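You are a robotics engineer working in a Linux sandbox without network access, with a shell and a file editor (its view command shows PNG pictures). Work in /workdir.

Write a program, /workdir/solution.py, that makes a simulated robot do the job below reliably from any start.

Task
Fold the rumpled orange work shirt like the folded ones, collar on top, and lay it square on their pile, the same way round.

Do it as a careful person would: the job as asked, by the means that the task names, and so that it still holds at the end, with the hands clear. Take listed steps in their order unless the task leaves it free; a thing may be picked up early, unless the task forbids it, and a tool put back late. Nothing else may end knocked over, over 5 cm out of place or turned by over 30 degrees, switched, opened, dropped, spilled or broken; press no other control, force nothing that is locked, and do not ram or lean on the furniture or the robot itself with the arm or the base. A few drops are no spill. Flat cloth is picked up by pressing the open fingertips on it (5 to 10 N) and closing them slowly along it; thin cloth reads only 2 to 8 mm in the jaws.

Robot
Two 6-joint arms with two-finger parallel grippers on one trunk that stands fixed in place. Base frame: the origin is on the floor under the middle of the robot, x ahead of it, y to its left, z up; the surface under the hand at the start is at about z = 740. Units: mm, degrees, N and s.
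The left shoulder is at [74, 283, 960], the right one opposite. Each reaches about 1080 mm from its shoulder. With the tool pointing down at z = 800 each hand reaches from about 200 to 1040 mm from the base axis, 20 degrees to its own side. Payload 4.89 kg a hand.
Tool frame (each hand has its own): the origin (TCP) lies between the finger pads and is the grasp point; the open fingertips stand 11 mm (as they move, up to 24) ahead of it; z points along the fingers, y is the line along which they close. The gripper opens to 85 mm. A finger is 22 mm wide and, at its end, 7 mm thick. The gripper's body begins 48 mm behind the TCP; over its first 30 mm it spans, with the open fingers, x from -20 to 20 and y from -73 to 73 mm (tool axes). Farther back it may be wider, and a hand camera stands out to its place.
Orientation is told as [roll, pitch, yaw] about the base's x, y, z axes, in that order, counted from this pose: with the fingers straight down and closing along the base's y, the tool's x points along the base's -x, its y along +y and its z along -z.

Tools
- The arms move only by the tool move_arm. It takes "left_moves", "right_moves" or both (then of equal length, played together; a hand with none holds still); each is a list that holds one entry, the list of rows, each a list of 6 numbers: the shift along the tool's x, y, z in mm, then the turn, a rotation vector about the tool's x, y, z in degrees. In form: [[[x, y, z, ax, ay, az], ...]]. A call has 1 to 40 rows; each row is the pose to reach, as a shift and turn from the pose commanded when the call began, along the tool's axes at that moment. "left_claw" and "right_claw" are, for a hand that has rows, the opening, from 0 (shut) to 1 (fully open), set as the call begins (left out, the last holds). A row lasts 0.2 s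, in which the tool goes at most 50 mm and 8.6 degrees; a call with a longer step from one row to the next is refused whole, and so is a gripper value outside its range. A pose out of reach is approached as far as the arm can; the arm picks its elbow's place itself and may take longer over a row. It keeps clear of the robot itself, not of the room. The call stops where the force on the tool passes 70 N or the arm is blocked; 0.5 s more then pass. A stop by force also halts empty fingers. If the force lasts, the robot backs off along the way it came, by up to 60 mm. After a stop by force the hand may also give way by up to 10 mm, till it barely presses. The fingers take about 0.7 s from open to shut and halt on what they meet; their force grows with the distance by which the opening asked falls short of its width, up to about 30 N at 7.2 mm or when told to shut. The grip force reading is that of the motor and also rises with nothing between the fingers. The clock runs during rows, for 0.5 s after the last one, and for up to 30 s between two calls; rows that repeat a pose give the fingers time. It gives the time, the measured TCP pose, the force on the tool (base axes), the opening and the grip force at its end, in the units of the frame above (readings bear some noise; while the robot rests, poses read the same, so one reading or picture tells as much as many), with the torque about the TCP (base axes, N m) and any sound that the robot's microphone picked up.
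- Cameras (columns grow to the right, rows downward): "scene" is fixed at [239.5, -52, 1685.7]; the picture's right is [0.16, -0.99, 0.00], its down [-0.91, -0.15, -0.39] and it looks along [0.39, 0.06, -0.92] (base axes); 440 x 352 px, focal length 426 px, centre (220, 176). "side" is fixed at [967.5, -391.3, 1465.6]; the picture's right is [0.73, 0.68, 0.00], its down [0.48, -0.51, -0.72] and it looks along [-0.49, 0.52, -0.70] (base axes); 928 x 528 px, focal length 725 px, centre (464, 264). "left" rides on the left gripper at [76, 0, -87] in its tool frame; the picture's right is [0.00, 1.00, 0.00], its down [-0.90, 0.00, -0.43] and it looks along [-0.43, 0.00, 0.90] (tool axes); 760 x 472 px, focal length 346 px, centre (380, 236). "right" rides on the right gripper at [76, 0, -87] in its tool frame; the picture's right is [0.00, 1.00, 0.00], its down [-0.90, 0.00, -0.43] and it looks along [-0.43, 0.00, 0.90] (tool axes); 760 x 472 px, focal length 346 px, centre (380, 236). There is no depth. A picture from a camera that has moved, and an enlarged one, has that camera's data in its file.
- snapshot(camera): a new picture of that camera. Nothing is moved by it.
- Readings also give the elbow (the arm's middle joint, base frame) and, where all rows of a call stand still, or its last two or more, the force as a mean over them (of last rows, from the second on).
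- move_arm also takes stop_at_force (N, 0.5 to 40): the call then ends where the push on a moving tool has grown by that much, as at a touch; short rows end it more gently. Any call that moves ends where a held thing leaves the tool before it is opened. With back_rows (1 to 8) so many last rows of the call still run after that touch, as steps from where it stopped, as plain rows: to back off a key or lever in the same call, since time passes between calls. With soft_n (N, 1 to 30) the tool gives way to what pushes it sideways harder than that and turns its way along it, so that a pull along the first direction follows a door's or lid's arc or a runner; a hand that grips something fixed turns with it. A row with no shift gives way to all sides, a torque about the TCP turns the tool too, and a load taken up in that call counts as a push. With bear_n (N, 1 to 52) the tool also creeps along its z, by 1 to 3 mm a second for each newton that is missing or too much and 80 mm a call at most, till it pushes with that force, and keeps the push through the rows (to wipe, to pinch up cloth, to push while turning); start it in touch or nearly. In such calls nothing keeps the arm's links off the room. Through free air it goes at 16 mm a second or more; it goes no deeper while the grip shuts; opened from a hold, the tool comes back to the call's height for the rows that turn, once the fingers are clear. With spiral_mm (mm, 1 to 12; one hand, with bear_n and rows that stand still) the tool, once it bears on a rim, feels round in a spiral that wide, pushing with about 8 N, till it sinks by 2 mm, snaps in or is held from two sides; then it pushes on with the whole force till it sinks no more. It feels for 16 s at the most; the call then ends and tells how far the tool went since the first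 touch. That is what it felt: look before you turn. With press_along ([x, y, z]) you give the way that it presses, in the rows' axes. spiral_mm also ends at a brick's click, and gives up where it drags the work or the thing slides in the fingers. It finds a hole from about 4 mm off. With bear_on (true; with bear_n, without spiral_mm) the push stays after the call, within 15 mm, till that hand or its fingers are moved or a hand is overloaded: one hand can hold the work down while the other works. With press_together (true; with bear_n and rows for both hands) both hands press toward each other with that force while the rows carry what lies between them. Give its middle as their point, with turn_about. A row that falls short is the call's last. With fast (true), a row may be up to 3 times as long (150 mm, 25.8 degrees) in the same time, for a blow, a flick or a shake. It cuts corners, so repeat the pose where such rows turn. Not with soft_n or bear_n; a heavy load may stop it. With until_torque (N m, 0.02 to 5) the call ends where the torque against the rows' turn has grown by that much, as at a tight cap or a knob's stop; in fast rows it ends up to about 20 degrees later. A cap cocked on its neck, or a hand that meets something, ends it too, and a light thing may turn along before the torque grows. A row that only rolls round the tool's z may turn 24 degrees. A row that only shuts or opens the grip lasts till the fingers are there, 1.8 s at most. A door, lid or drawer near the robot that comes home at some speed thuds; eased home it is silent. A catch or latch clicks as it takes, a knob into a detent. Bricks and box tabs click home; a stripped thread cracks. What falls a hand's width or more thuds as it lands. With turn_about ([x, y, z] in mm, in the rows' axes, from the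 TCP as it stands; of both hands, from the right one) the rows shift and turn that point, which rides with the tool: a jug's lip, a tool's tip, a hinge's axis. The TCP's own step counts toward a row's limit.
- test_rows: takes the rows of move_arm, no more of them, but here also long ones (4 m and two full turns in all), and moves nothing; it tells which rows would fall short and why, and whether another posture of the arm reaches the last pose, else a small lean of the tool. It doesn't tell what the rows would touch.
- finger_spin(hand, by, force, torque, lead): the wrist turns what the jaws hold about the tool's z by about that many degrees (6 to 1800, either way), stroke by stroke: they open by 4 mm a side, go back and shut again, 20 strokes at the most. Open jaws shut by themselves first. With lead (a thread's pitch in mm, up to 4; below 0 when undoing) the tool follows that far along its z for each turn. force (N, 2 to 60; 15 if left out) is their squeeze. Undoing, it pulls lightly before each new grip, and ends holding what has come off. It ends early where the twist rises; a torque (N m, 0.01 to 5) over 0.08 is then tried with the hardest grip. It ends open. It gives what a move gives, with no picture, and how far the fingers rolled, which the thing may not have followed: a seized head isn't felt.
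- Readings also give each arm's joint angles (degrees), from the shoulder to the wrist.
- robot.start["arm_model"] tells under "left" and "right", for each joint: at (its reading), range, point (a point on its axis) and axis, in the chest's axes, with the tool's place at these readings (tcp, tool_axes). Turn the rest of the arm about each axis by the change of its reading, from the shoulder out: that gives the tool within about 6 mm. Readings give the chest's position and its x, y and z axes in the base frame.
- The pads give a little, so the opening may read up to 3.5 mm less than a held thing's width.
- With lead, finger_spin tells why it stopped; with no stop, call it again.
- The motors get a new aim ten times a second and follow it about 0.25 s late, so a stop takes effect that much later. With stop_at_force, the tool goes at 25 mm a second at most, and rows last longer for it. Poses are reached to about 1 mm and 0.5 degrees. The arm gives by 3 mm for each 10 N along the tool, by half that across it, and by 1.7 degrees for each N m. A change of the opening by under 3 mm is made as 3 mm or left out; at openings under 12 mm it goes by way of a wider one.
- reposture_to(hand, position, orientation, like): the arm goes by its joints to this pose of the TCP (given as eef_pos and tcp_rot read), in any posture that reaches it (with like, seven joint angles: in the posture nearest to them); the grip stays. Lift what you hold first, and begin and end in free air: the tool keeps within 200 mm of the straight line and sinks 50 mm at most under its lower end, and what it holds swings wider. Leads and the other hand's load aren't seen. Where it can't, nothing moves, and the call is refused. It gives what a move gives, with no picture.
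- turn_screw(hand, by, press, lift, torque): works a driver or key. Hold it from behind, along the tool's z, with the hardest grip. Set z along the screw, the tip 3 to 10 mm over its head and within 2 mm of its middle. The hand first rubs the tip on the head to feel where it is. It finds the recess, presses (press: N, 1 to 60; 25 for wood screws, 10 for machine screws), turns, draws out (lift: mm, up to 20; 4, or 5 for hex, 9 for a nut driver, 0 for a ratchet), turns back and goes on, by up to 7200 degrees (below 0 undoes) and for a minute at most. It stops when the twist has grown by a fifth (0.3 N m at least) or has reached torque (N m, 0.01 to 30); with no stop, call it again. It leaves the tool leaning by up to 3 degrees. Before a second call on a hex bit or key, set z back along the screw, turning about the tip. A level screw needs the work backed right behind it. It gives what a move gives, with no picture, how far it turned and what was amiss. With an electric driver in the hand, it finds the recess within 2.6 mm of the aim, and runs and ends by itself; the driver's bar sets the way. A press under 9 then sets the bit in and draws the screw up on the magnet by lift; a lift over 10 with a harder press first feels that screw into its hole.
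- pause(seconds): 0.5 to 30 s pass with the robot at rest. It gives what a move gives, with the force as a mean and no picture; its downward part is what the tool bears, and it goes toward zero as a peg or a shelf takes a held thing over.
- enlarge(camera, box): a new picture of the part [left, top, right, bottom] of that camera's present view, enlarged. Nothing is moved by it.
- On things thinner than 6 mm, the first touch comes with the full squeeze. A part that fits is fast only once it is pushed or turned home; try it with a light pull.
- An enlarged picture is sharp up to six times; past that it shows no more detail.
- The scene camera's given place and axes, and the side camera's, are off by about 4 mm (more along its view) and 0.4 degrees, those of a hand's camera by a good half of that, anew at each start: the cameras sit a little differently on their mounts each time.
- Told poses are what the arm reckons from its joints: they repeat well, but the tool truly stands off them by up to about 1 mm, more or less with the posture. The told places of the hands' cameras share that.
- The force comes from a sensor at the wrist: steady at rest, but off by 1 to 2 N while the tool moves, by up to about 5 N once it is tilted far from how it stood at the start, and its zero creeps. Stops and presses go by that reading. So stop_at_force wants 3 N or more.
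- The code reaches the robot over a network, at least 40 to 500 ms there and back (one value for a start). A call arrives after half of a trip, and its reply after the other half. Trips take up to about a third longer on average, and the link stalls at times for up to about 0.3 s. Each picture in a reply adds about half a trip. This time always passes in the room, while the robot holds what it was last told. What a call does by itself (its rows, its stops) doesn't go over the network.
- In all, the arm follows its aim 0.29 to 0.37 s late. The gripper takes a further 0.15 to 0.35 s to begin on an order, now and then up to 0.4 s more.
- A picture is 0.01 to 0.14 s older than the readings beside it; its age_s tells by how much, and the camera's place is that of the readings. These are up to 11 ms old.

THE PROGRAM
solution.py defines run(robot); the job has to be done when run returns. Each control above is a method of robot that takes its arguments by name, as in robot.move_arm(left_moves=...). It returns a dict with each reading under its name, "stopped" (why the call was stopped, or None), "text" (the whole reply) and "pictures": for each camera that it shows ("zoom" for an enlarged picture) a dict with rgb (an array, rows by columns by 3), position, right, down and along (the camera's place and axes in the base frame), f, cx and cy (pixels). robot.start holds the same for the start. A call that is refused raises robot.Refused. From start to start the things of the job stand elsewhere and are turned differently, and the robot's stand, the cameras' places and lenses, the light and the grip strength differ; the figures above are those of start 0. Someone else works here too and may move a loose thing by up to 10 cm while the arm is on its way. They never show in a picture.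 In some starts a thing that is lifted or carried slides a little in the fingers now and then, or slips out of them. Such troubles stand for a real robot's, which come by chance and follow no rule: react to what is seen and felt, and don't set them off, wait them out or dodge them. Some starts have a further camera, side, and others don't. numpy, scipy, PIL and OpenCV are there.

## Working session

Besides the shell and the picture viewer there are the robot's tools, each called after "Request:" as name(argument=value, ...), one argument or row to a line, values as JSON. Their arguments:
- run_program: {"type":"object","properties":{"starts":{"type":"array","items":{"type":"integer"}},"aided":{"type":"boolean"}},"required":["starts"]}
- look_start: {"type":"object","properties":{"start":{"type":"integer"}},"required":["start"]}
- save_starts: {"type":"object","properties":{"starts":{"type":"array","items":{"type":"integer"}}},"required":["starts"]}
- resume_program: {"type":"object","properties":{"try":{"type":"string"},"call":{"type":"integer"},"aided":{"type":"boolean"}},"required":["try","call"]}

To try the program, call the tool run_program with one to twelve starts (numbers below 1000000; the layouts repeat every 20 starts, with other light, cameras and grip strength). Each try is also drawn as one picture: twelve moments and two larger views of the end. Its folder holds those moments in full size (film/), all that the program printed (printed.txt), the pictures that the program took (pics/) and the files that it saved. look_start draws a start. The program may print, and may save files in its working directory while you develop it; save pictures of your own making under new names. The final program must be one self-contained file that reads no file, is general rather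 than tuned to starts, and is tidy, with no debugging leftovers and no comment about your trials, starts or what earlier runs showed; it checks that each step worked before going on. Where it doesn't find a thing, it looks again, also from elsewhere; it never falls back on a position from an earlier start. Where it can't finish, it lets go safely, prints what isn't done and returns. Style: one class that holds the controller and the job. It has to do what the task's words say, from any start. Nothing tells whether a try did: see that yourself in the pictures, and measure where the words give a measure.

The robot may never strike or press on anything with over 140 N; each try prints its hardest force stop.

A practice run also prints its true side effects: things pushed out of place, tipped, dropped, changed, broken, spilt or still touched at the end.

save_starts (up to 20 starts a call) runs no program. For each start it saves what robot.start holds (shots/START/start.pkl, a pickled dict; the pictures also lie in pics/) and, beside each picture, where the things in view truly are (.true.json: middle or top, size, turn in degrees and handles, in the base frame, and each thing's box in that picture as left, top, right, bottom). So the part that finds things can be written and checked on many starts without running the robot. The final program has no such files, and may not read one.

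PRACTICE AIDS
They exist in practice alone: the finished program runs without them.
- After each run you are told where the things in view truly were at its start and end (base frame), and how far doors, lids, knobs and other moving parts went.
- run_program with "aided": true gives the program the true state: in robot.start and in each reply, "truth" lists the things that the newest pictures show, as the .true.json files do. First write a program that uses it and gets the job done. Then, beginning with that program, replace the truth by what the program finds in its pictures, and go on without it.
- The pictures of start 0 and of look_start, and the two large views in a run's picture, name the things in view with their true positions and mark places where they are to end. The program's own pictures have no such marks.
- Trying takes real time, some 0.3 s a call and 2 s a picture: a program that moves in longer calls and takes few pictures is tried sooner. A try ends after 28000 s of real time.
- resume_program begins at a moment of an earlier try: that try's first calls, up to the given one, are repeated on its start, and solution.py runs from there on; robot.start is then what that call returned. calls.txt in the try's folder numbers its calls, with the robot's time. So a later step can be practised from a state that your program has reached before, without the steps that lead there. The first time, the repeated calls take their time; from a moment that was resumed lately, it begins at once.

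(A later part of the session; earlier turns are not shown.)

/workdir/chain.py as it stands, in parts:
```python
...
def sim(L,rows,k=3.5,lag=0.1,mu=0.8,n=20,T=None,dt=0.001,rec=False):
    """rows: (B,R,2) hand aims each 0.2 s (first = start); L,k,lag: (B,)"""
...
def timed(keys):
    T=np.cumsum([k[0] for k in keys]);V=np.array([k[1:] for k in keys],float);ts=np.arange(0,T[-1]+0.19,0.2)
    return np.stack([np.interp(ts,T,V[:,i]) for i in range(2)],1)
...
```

View /workdir/m.png

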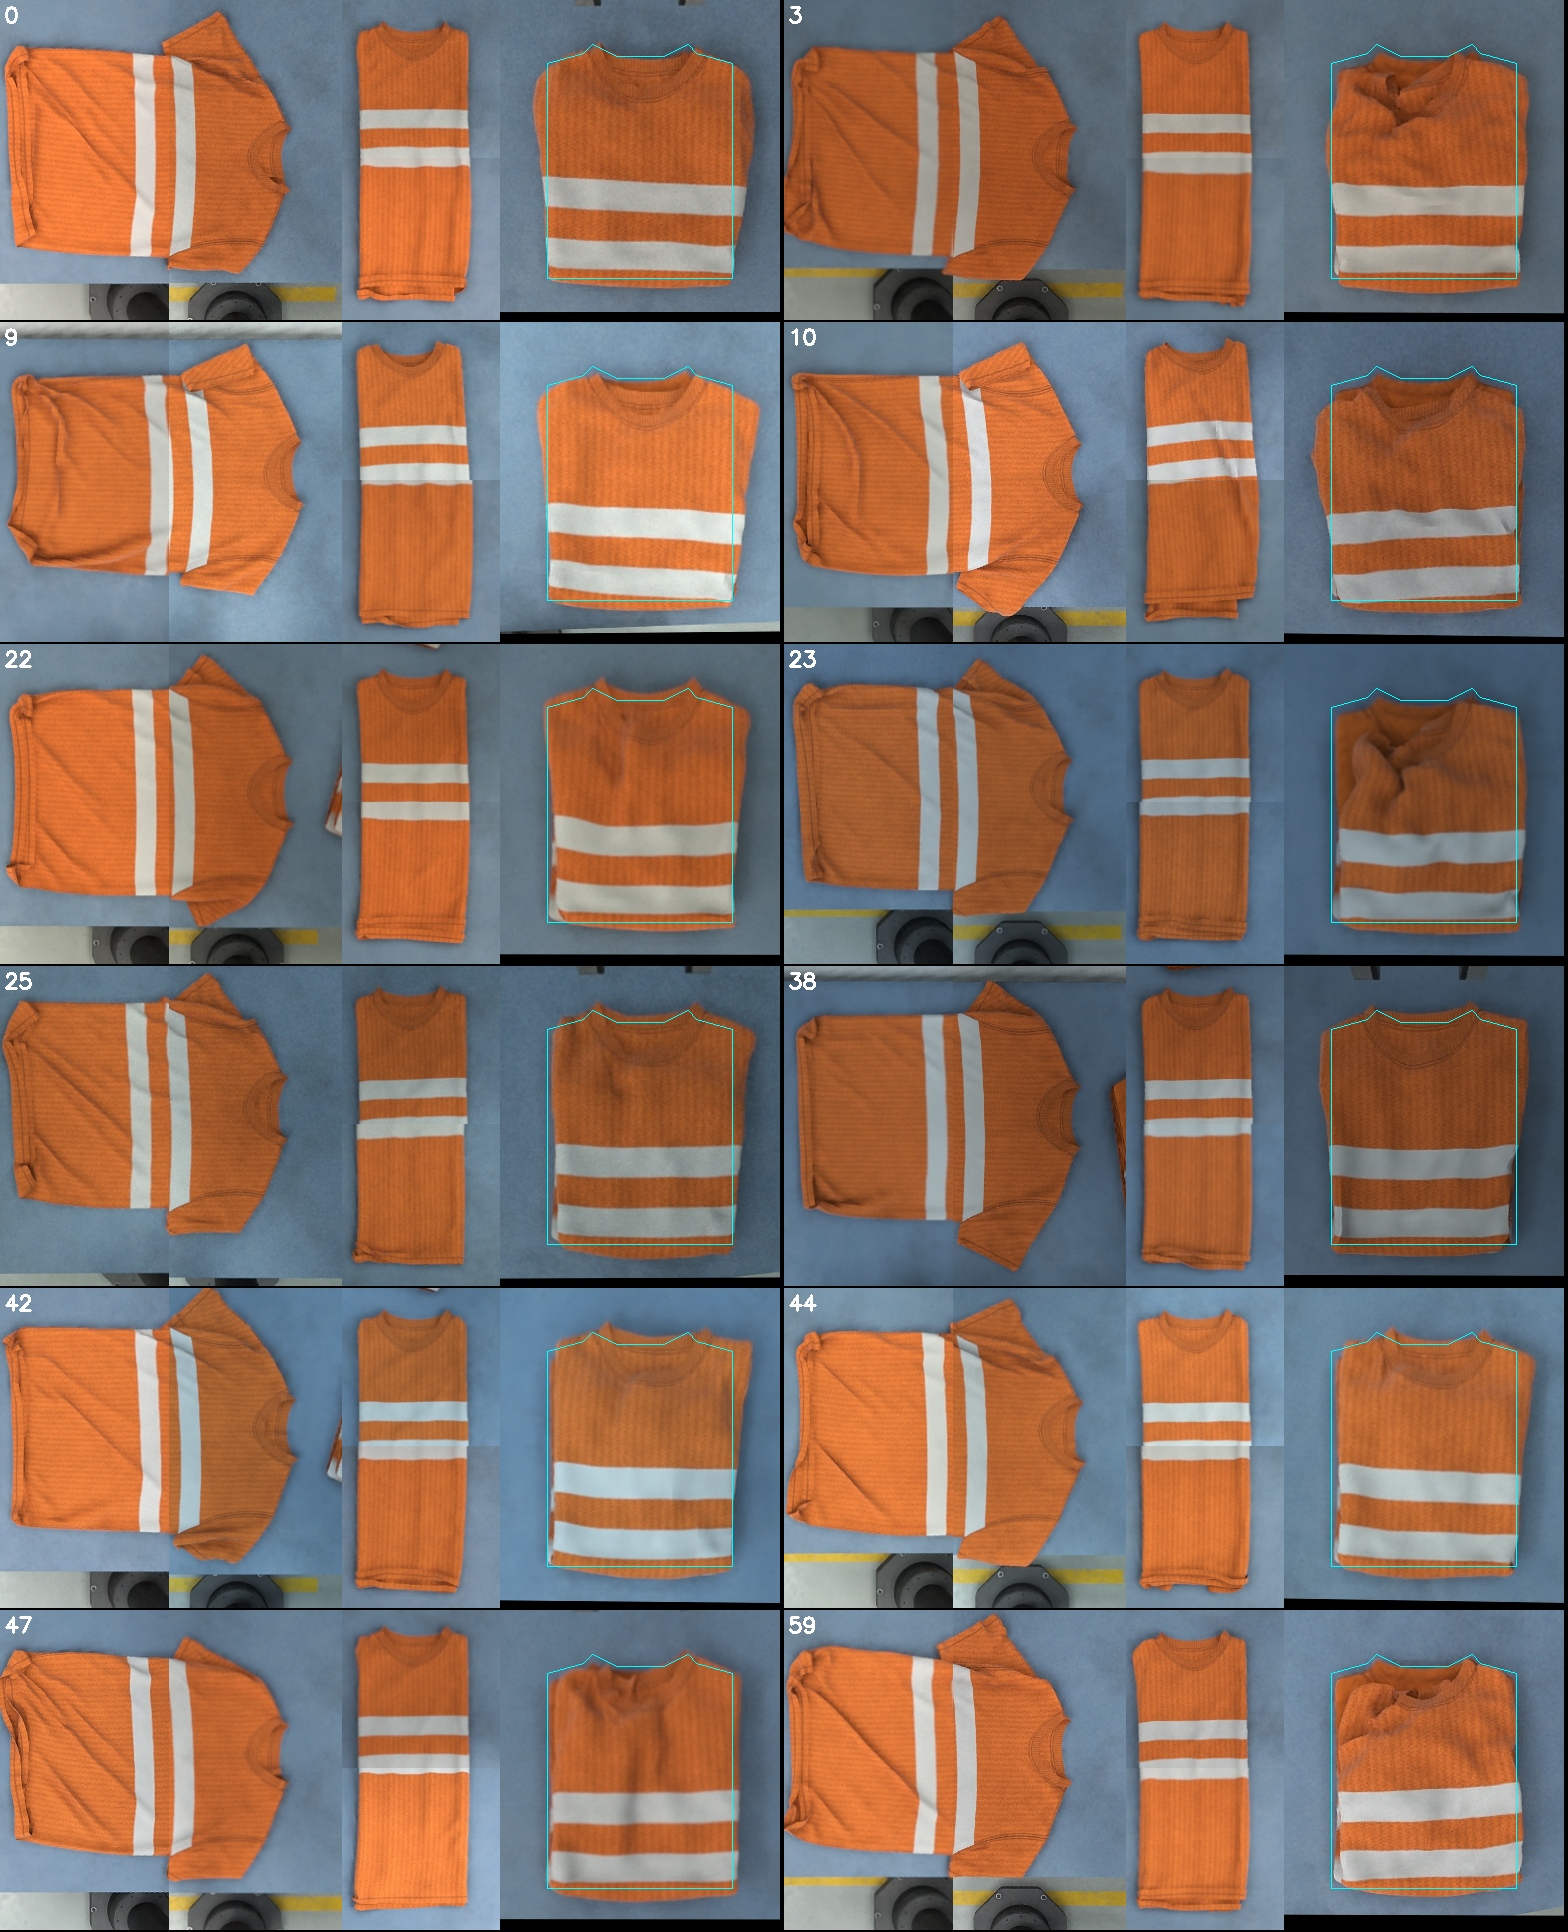

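```bash
cd /workdir && cat chain.py t5.py; nproc
```

```text
import numpy as np
def sim(L,rows,k=3.5,lag=0.1,mu=0.8,n=20,T=None,dt=0.001,rec=False):
    """rows: (B,R,2) hand aims each 0.2 s (first = start); L,k,lag: (B,)"""
    rows=np.asarray(rows,float);B,R,_=rows.shape
    L,k,lag=[np.broadcast_to(np.asarray(q,float),(B,)) for q in(L,k,lag)]
    x=np.repeat(rows[:,:1],n+1,1);x[:,:,1]-=np.arange(n+1)*L[:,None]/n;v=x*0;h=rows[:,0].copy();out=[]
    w=np.ones(n+1);w[0]=0;l0=(L/n)[:,None]
    td=np.full((B,4),np.nan);far=np.full(B,-1e9);low=np.full(B,1e9)
    for i in range(int((T or (R-1)*.2+.5)/dt)):
        t=i*dt/.2;j=min(int(t),R-1);f=t-j;g=rows[:,j]*(1-f)+rows[:,min(j+1,R-1)]*f if j<R-1 else rows[:,-1]
        h+=(g-h)*(dt/lag)[:,None]
        tg=np.gradient(x,axis=1);tg/=np.linalg.norm(tg,axis=2,keepdims=True)+1e-9;nr=tg[...,::-1]*[1,-1]
        vn=(v*nr).sum(2,keepdims=True);v-=nr*vn*np.abs(vn)*(k[:,None,None]*1e-3*dt)
        v[...,1]-=9810*dt;v*=1-.15*dt;x0=x;x=x+v*dt;x[:,0]=h
        for o in(0,1,0,1):
            a=slice(o,n,2);b=slice(o+1,n+1,2);d=x[:,b]-x[:,a];l=np.sqrt((d*d).sum(2));c=d*((l-l0)/l/(w[a]+w[b]))[...,None]
            x[:,a]+=c*w[a,None];x[:,b]-=c*w[b,None]
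        p=np.minimum(x[...,1],0);dx=x[...,0]-x0[...,0]
        new=(p.min(1)<0)&np.isnan(td[:,0])
        if new.any():
            d=x[new,-1]-x[new,-4];td[new]=np.c_[np.full(new.sum(),i*dt),x[new,-1,0],np.degrees(np.arctan2(d[:,0],-d[:,1])),v[new,-1,0]]
        x[...,0]-=np.clip(dx,mu*p,-mu*p);x[...,1]-=p
        v=(x-x0)/dt;low=np.where(v[:,-1,0]>300,np.minimum(low,x[...,1].min(1)),low);far=np.maximum(far,x[:,-1,0])
        if rec and i%int(.1/dt)==0: out.append(np.c_[np.full(B,i*dt),h,x[:,-1]])
    return dict(td=td,x=x,out=np.array(out),far=far,low=low,short=L-np.linalg.norm(x[:,-1]-x[:,0],axis=1))
def timed(keys):
    T=np.cumsum([k[0] for k in keys]);V=np.array([k[1:] for k in keys],float);ts=np.arange(0,T[-1]+0.19,0.2)
    return np.stack([np.interp(ts,T,V[:,i]) for i in range(2)],1)
if __name__=='__main__':
    np.set_printoptions(precision=1,suppress=True,linewidth=170)
    for st in(280,210):
        ks=[2,3,4,3,3];lg=[.1,.1,.1,.04,.2]
        r=sim(337,[timed([(0,-st,430),(.4,0,430)])]*5,ks,lg,T=2.2,rec=True)
        for b in range(5): print(st,ks[b],lg[b],r['out'][3:,b,3].round().astype(int))
        print(r['out'][3:,1,4].round().astype(int))
    r=sim(337,[timed([(0,-230,400),(.4,-40,380),(.2,-30,290),(.2,-70,160),(.2,-110,70),(.6,-178,25)])],3);print(r['td'],r['short'])
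    r=sim(682,[timed([(0,-280,770),(.6,0,740),(.2,0,700),(.2,-15,620),(.4,-70,510),(2,-550,35),(.4,-574,16)])],3);print(r['td'],r['short'])
from chain import *
np.set_printoptions(precision=0,suppress=True,linewidth=170)
def T(front,st,P):
    k=[(0,front-st,400),(.2,front-st/2,380)]+[(.2,front+a,h) for a,h in P]+[(.6,-161,28)]
    r=sim([338,338,305],[timed(k)]*3,[2,3,2.5],[.05,.1,.07]);print(front,st,P,*r['td'][:,1:],r['short'],r['low'])
for f,st in[(25,270),(90,200)]:
    T(f,st,[(0,365),(-7,385),(0,270),(0,140),(-55,85)])
    T(f,st,[(0,365),(0,365),(0,280),(-20,170),(-70,90)])
    T(f,st,[(0,365),(0,360),(-15,240),(-50,130),(-100,70)])
    T(f,st,[(0,370),(0,350),(0,215),(-30,100),(-90,60)])
2
```

```bash
cd /workdir && cat > t5.py <<'E'
from chain import *
np.set_printoptions(precision=0,suppress=True,linewidth=200)
def T(cases):
    R=[]
    for front,P in cases:
        k=[(0 if i==0 else .2,front+a,h) for i,(a,h) in enumerate(P)]+[(.6,-161,28)]
        R+= [timed(k)]*4
    n=max(map(len,R));R=[np.r_[r,np.repeat(r[-1:],n-len(r),0)] for r in R];m=len(cases)
    r=sim([345,345,345,305]*m,R,[2,3,4.5,2.5]*m,[.05,.1,.1,.07]*m)
    for i,(f,P) in enumerate(cases):
        s=slice(4*i,4*i+4);print(f,P,'\n     ',*r['td'][s,1:],r['short'][s],r['low'][s])
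old=[(-275,405),(-137,380),(0,368),(0,385),(0,270),(0,145),(-55,85)]
C=[(60,old),(0,old),(-40,old)]
for pre in([(0,400),(-140,400),(-280,400)],[(0,400),(-90,400),(-200,400),(-280,400)],[(0,400),(-140,400),(-280,400),(-285,400)],[(-140,400),(-280,400)],[(-140,400),(-210,400),(-280,400)]):
  for post in([(0,368),(0,385),(0,270),(0,145),(-45,85)],[(0,375),(0,340),(0,200),(-10,100),(-55,70)],[(0,375),(0,290),(0,150),(-20,80),(-55,60)]):
    C.append((-40,pre+[(-140,380)]+post))
T(C)
E
time python3 t5.py
```

```text
60 [(-275, 405), (-137, 380), (0, 368), (0, 385), (0, 270), (0, 145), (-55, 85)] 
      [ 265.   72. -301.] [222.  50.  33.] [174.  30. 455.] [ 218.   45. -527.] [ 3.  3. 37.  4.] [33. 18.  0. 70.]
0 [(-275, 405), (-137, 380), (0, 368), (0, 385), (0, 270), (0, 145), (-55, 85)] 
      [ 205.   72. -301.] [162.  50.  33.] [114.  30. 455.] [ 158.   45. -527.] [ 5. 31. 72.  4.] [33. 18.  0. 70.]
-40 [(-275, 405), (-137, 380), (0, 368), (0, 385), (0, 270), (0, 145), (-55, 85)] 
      [ 165.   72. -301.] [122.  50.  33.] [ 74.  30. 455.] [ 118.   45. -527.] [ 33.  66. 107.  38.] [33. 18.  0. 70.]
-40 [(0, 400), (-140, 400), (-280, 400), (-140, 380), (0, 368), (0, 385), (0, 270), (0, 145), (-45, 85)] 
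      [ 200.   56. -400.] [139.  51. 137.] [ 53.  22. 762.] [ 145.   32. -484.] [  5.  43. 122.  10.] [33.  0.  0. 74.]
-40 [(0, 400), (-140, 400), (-280, 400), (-140, 380), (0, 375), (0, 340), (0, 200), (-10, 100), (-55, 70)] 
      [181.  95. 314.] [ -65.  -21. 1355.] [ -87.  -25. 1024.] [ 159.   65. -156.] [  5. 175. 221.   4.] [ 0.  0.  0. 43.]
-40 [(0, 400), (-140, 400), (-280, 400), (-140, 380), (0, 375), (0, 290), (0, 150), (-20, 80), (-55, 60)] 
      [-122.  -39. 1865.] [-145.  -36. 1295.] [-154.  -36. 1006.] [  -8.   -9. 1557.] [178. 245. 286.  65.] [0. 0. 0. 0.]
-40 [(0, 400), (-90, 400), (-200, 400), (-280, 400), (-140, 380), (0, 368), (0, 385), (0, 270), (0, 145), (-45, 85)] 
      [ 197.   61. -499.] [147.  48. -61.] [ 88.  36. 430.] [ 137.   42. -580.] [ 4. 40. 89. 23.] [31.  0.  0.  0.]
-40 [(0, 400), (-90, 400), (-200, 400), (-280, 400), (-140, 380), (0, 375), (0, 340), (0, 200), (-10, 100), (-55, 70)] 
      [205.  89. -77.] [   1.   -1. 1193.] [-56. -15. 968.] [ 160.   64. -306.] [  4. 116. 196.   4.] [ 0.  0.  0. 54.]
-40 [(0, 400), (-90, 400), (-200, 400), (-280, 400), (-140, 380), (0, 375), (0, 290), (0, 150), (-20, 80), (-55, 60)] 
      [ -79.  -18. 2299.] [-114.  -20. 1455.] [-132.  -24. 1068.] [148.  68. 195.] [ 76. 214. 266.   4.] [0. 0. 0. 0.]
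-40 [(0, 400), (-140, 400), (-280, 400), (-285, 400), (-140, 380), (0, 368), (0, 385), (0, 270), (0, 145), (-45, 85)] 
      [ 193.   64. -588.] [ 150.   50. -149.] [ 99.  37. 346.] [ 130.   55. -665.] [ 9. 43. 82. 34.] [29. 32.  0. 69.]
-40 [(0, 400), (-140, 400), (-280, 400), (-285, 400), (-140, 380), (0, 375), (0, 340), (0, 200), (-10, 100), (-55, 70)] 
      [ 212.   83. -221.] [ 61.  12. 942.] [-37. -14. 910.] [ 158.   70. -418.] [  3.  91. 181.   4.] [19.  0.  0. 61.]
-40 [(0, 400), (-140, 400), (-280, 400), (-285, 400), (-140, 380), (0, 375), (0, 290), (0, 150), (-20, 80), (-55, 60)] 
      [ -21.    8. 2083.] [ -94.  -14. 1363.] [-120.  -21.  984.] [161.  67.  23.] [ 84. 187. 249.   4.] [ 0.  0.  0. 13.]
-40 [(-140, 400), (-280, 400), (-140, 380), (0, 368), (0, 385), (0, 270), (0, 145), (-45, 85)] 
      [ 180.   91. -165.] [121.  54. 162.] [ 49.  25. 697.] [ 133.   27. -623.] [  5.  60. 133.  12.] [ 0. 13.  0. 72.]
-40 [(-140, 400), (-280, 400), (-140, 380), (0, 375), (0, 340), (0, 200), (-10, 100), (-55, 70)] 
      [ -17.    1. 1845.] [ -69.  -18. 1309.] [ -86.  -22. 1009.] [142.  83.  23.] [ 73. 184. 224.   3.] [ 0.  0.  0. 44.]
-40 [(-140, 400), (-280, 400), (-140, 380), (0, 375), (0, 290), (0, 150), (-20, 80), (-55, 60)] 
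      [-105.  -40. 2094.] [-141.  -37. 1240.] [-149.  -37.  986.] [ -28.  -12. 1500.] [209. 259. 289.  67.] [0. 0. 0. 0.]
-40 [(-140, 400), (-210, 400), (-280, 400), (-140, 380), (0, 368), (0, 385), (0, 270), (0, 145), (-45, 85)] 
      [ 190.   62. -374.] [137.  50.  68.] [ 71.  28. 578.] [ 137.   38. -516.] [  4.  45. 106.  20.] [32.  0.  0.  0.]
-40 [(-140, 400), (-210, 400), (-280, 400), (-140, 380), (0, 375), (0, 340), (0, 200), (-10, 100), (-55, 70)] 
      [178.  88. 176.] [ -36.  -13. 1162.] [-66. -19. 921.] [ 152.   67. -143.] [  4. 153. 205.   4.] [ 0.  0.  0. 44.]
-40 [(-140, 400), (-210, 400), (-280, 400), (-140, 380), (0, 375), (0, 290), (0, 150), (-20, 80), (-55, 60)] 
      [-102.  -18. 1791.] [-126.  -22. 1214.] [-138.  -25.  960.] [  44.    7. 1165.] [162. 233. 274.  51.] [0. 0. 0. 0.]
real	0m1.324s
user	0m1.138s
sys	0m0.026s
```

```bash
cd /workdir && python3 - <<'E'
import glob,pickle,numpy as np
L=pickle.load(open('lay.pkl','rb'))
for d in sorted(glob.glob('runs/01[45]_*')):
    C=[l.split() for l in open(d+'/calls.txt')];t=[float(c[1]) for c in C if c[0].isdigit()]
    f=glob.glob(d+'/*_end_right.pkl')
    if not f: continue
    n=int(d.split('start')[1]);l=L[n%20];a=np.radians(l['a']);F=np.array([[np.cos(a),np.sin(a)],[-np.sin(a),np.cos(a)]])
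    g=lambda tag:[x for x in pickle.load(open(glob.glob(d+f'/*_{tag}_right.pkl')[0],'rb'))['truth'] if x['name'][0]=='o'][0]
    s=g('end');o=g('over')
    P=lambda p:((np.array(p)[...,:2]-l['c'])@F.T).round().astype(int).tolist()
    print(d[5:],round(l['a']),np.diff(t[-8:]).round(1),'neck',P(s['neck']),'over neck',P(o['neck']),'c',P(o['centre']),'top',s['top_z'])
E
```

```text
014_start22 -14 [0.1 0.2 3.6 1.3 3.  0.1 0.2] neck [177, 1] over neck [-109, 19] c [-110, 2] top 813.0
014_start23 -8 [0.2 0.2 3.3 1.3 4.2 0.2 0.3] neck [153, -133] over neck [-181, -129] c [-228, -28] top 821.0
014_start45 -7 [0.2 0.2 3.  2.3 3.5 0.1 0.3] neck [178, 4] over neck [-94, -3] c [-108, 1] top 820.0
014_start47 12 [0.1 0.2 3.4 1.6 3.5 0.1 0.2] neck [181, -1] over neck [-90, 41] c [-112, 2] top 820.0
014_start59 -11 [0.1 0.2 3.2 1.3 3.6 0.1 0.3] neck [163, -1] over neck [-214, 16] c [-208, -9] top 822.0
014_start9 -2 [0.4 0.7 3.1 1.9 4.  0.4 0.5] neck [162, -7] over neck [-128, -10] c [-119, 0] top 817.0
015_start0 -7 [0.  0.2 2.9 1.2 4.2 0.  0.2] neck [158, -11] over neck [-138, 10] c [-148, 2] top 818.0
015_start10 5 [0.1 0.2 3.2 1.6 3.8 0.1 0.2] neck [118, 10] over neck [-238, 22] c [-263, 2] top 828.0
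015_start22 -14 [0.1 0.2 2.8 1.9 3.5 0.1 0.1] neck [170, -10] over neck [-83, 18] c [-109, -1] top 827.0
015_start23 -8 [0.2 0.2 3.3 2.  3.7 0.1 0.3] neck [106, 8] over neck [-211, 14] c [-253, -8] top 843.0
015_start25 -7 [0.2 0.3 3.  2.4 3.6 0.1 0.4] neck [172, -6] over neck [-89, 9] c [-110, -3] top 825.0
015_start3 -8 [0.1 0.  3.1 1.8 4.1 0.1 0.1] neck [119, 23] over neck [-263, 10] c [-254, -2] top 839.0
015_start38 10 [0.2 0.4 3.  2.  4.1 0.2 0.4] neck [180, 4] over neck [-83, 14] c [-106, 5] top 822.0
015_start42 -14 [0.1 0.2 2.9 2.  3.6 0.1 0.2] neck [172, -23] over neck [-78, 31] c [-112, 2] top 818.0
015_start44 7 [0.1 0.2 3.6 1.3 3.8 0.1 0.2] neck [166, -17] over neck [-74, 12] c [-109, -6] top 822.0
015_start47 12 [0.1 0.2 2.9 2.5 4.9 0.1 0.2] neck [151, -1] over neck [-249, 15] c [-274, 2] top 823.0
015_start59 -11 [0.1 0.3 3.1 2.8 4.  0.1 0.2] neck [129, -12] over neck [-200, 1] c [-251, -11] top 834.0
015_start9 -2 [0.4 0.5 3.2 1.6 4.3 0.3 0.5] neck [139, -6] over neck [-49, 11] c [-112, 2] top 829.0
```

```bash
cd /workdir && cat > opt3.py <<'E'
from chain import *
import sys
np.set_printoptions(precision=0,suppress=True,linewidth=200)
rng=np.random.default_rng(int(sys.argv[1]))
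m=np.array([(0,420),(-140,420),(-280,420),(-285,400),(-140,380),(0,375),(0,385),(0,270),(0,145),(-45,85)],float)
sd=np.ones_like(m)*35
def fix(P):
    P=P.copy();P[...,0]=np.clip(P[...,0],-330,0);P[...,1]=np.clip(P[...,1],60,520);P[:,0,1]=np.maximum(P[:,0,1],390)
    for i in range(1,P.shape[1]):
        d=P[:,i]-P[:,i-1];l=np.linalg.norm(d,axis=1,keepdims=True);P[:,i]=P[:,i-1]+d*np.minimum(1,143/(l+1e-9))
        # reach falls off with height
        z=P[:,i,1]+779-1000;P[:,i,0]=np.minimum(P[:,i,0],-1.5*(np.maximum(z*z,170**2)-170**2)/2/1080)
    return P
Ls=[350,345,340,305];ks=[2.6,3.2,3.8,3.2];lg=[.05,.1,.07,.07]
def ev(P):
    tail=P[:,-1:]+(np.array([-161,28])-P[:,-1:])*np.array([1/3,2/3,1])[:,None]
    R=np.repeat(np.concatenate([P,tail],1),4,0);n=len(P)
    r=sim(Ls*n,R,ks*n,lg*n,n=14,dt=.0015)
    td=r['td'].reshape(n,4,4);sh=r['short'].reshape(n,4);low=r['low'].reshape(n,4)
    x=td[:,:,1]+[0,0,0,40]
    return x.mean(1)*.5+x.min(1)*.5-sh.mean(1)-2*np.maximum(25-low,0).mean(1)-1.*np.maximum(td[:,:,2]-100,0).mean(1)-np.maximum(45-td[:,:,2],0).mean(1),td,sh
for it in range(40):
    P=fix(m+sd*rng.standard_normal((200,)+m.shape));P[0]=fix(m[None])[0]
    s,td,sh=ev(P);e=np.argsort(-np.nan_to_num(s,nan=-1e9))[:25];m=P[e].mean(0);sd=.6*sd+.4*(P[e].std(0)+3)
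print(s[0],P[0].round().astype(int).tolist(),*td[0][:,1:],sh[0])
E
time (python3 opt3.py 0 & python3 opt3.py 1; wait)
```

```text
203.47609223988474 [[-98, 432], [-20, 425], [-152, 414], [-199, 352], [-133, 371], [-6, 309], [-17, 442], [-4, 303], [-3, 162], [-53, 120]] [ 245.   60. -433.] [ 195.   49. -232.] [ 202.   53. -288.] [ 194.   55. -534.] [5. 3. 5. 3.]
203.10159447267017 [[-100, 437], [-14, 413], [-149, 404], [-194, 350], [-126, 376], [-7, 303], [-17, 441], [-3, 305], [-3, 166], [-38, 119]] [ 244.   59. -444.] [ 195.   49. -242.] [ 202.   53. -290.] [ 193.   54. -547.] [3. 3. 4. 3.]
real	3m14.658s
user	5m33.560s
sys	0m7.640s
```

```bash
cd /workdir && ls runs/015_start42/film | tail -5; python3 - <<'E'
import cv2,numpy as np
ims=[cv2.imread(f'runs/015_start{n}/film.png') for n in (42,44)]
print(ims[0].shape)
cv2.imwrite('m.png',np.vstack([i[-int(i.shape[0]*.42):] for i in ims]))
E
```

```text
07_89s.png
08_102s.png
09_111s.png
10_129s.png
11_129s.png
(1000, 1280, 3)
```

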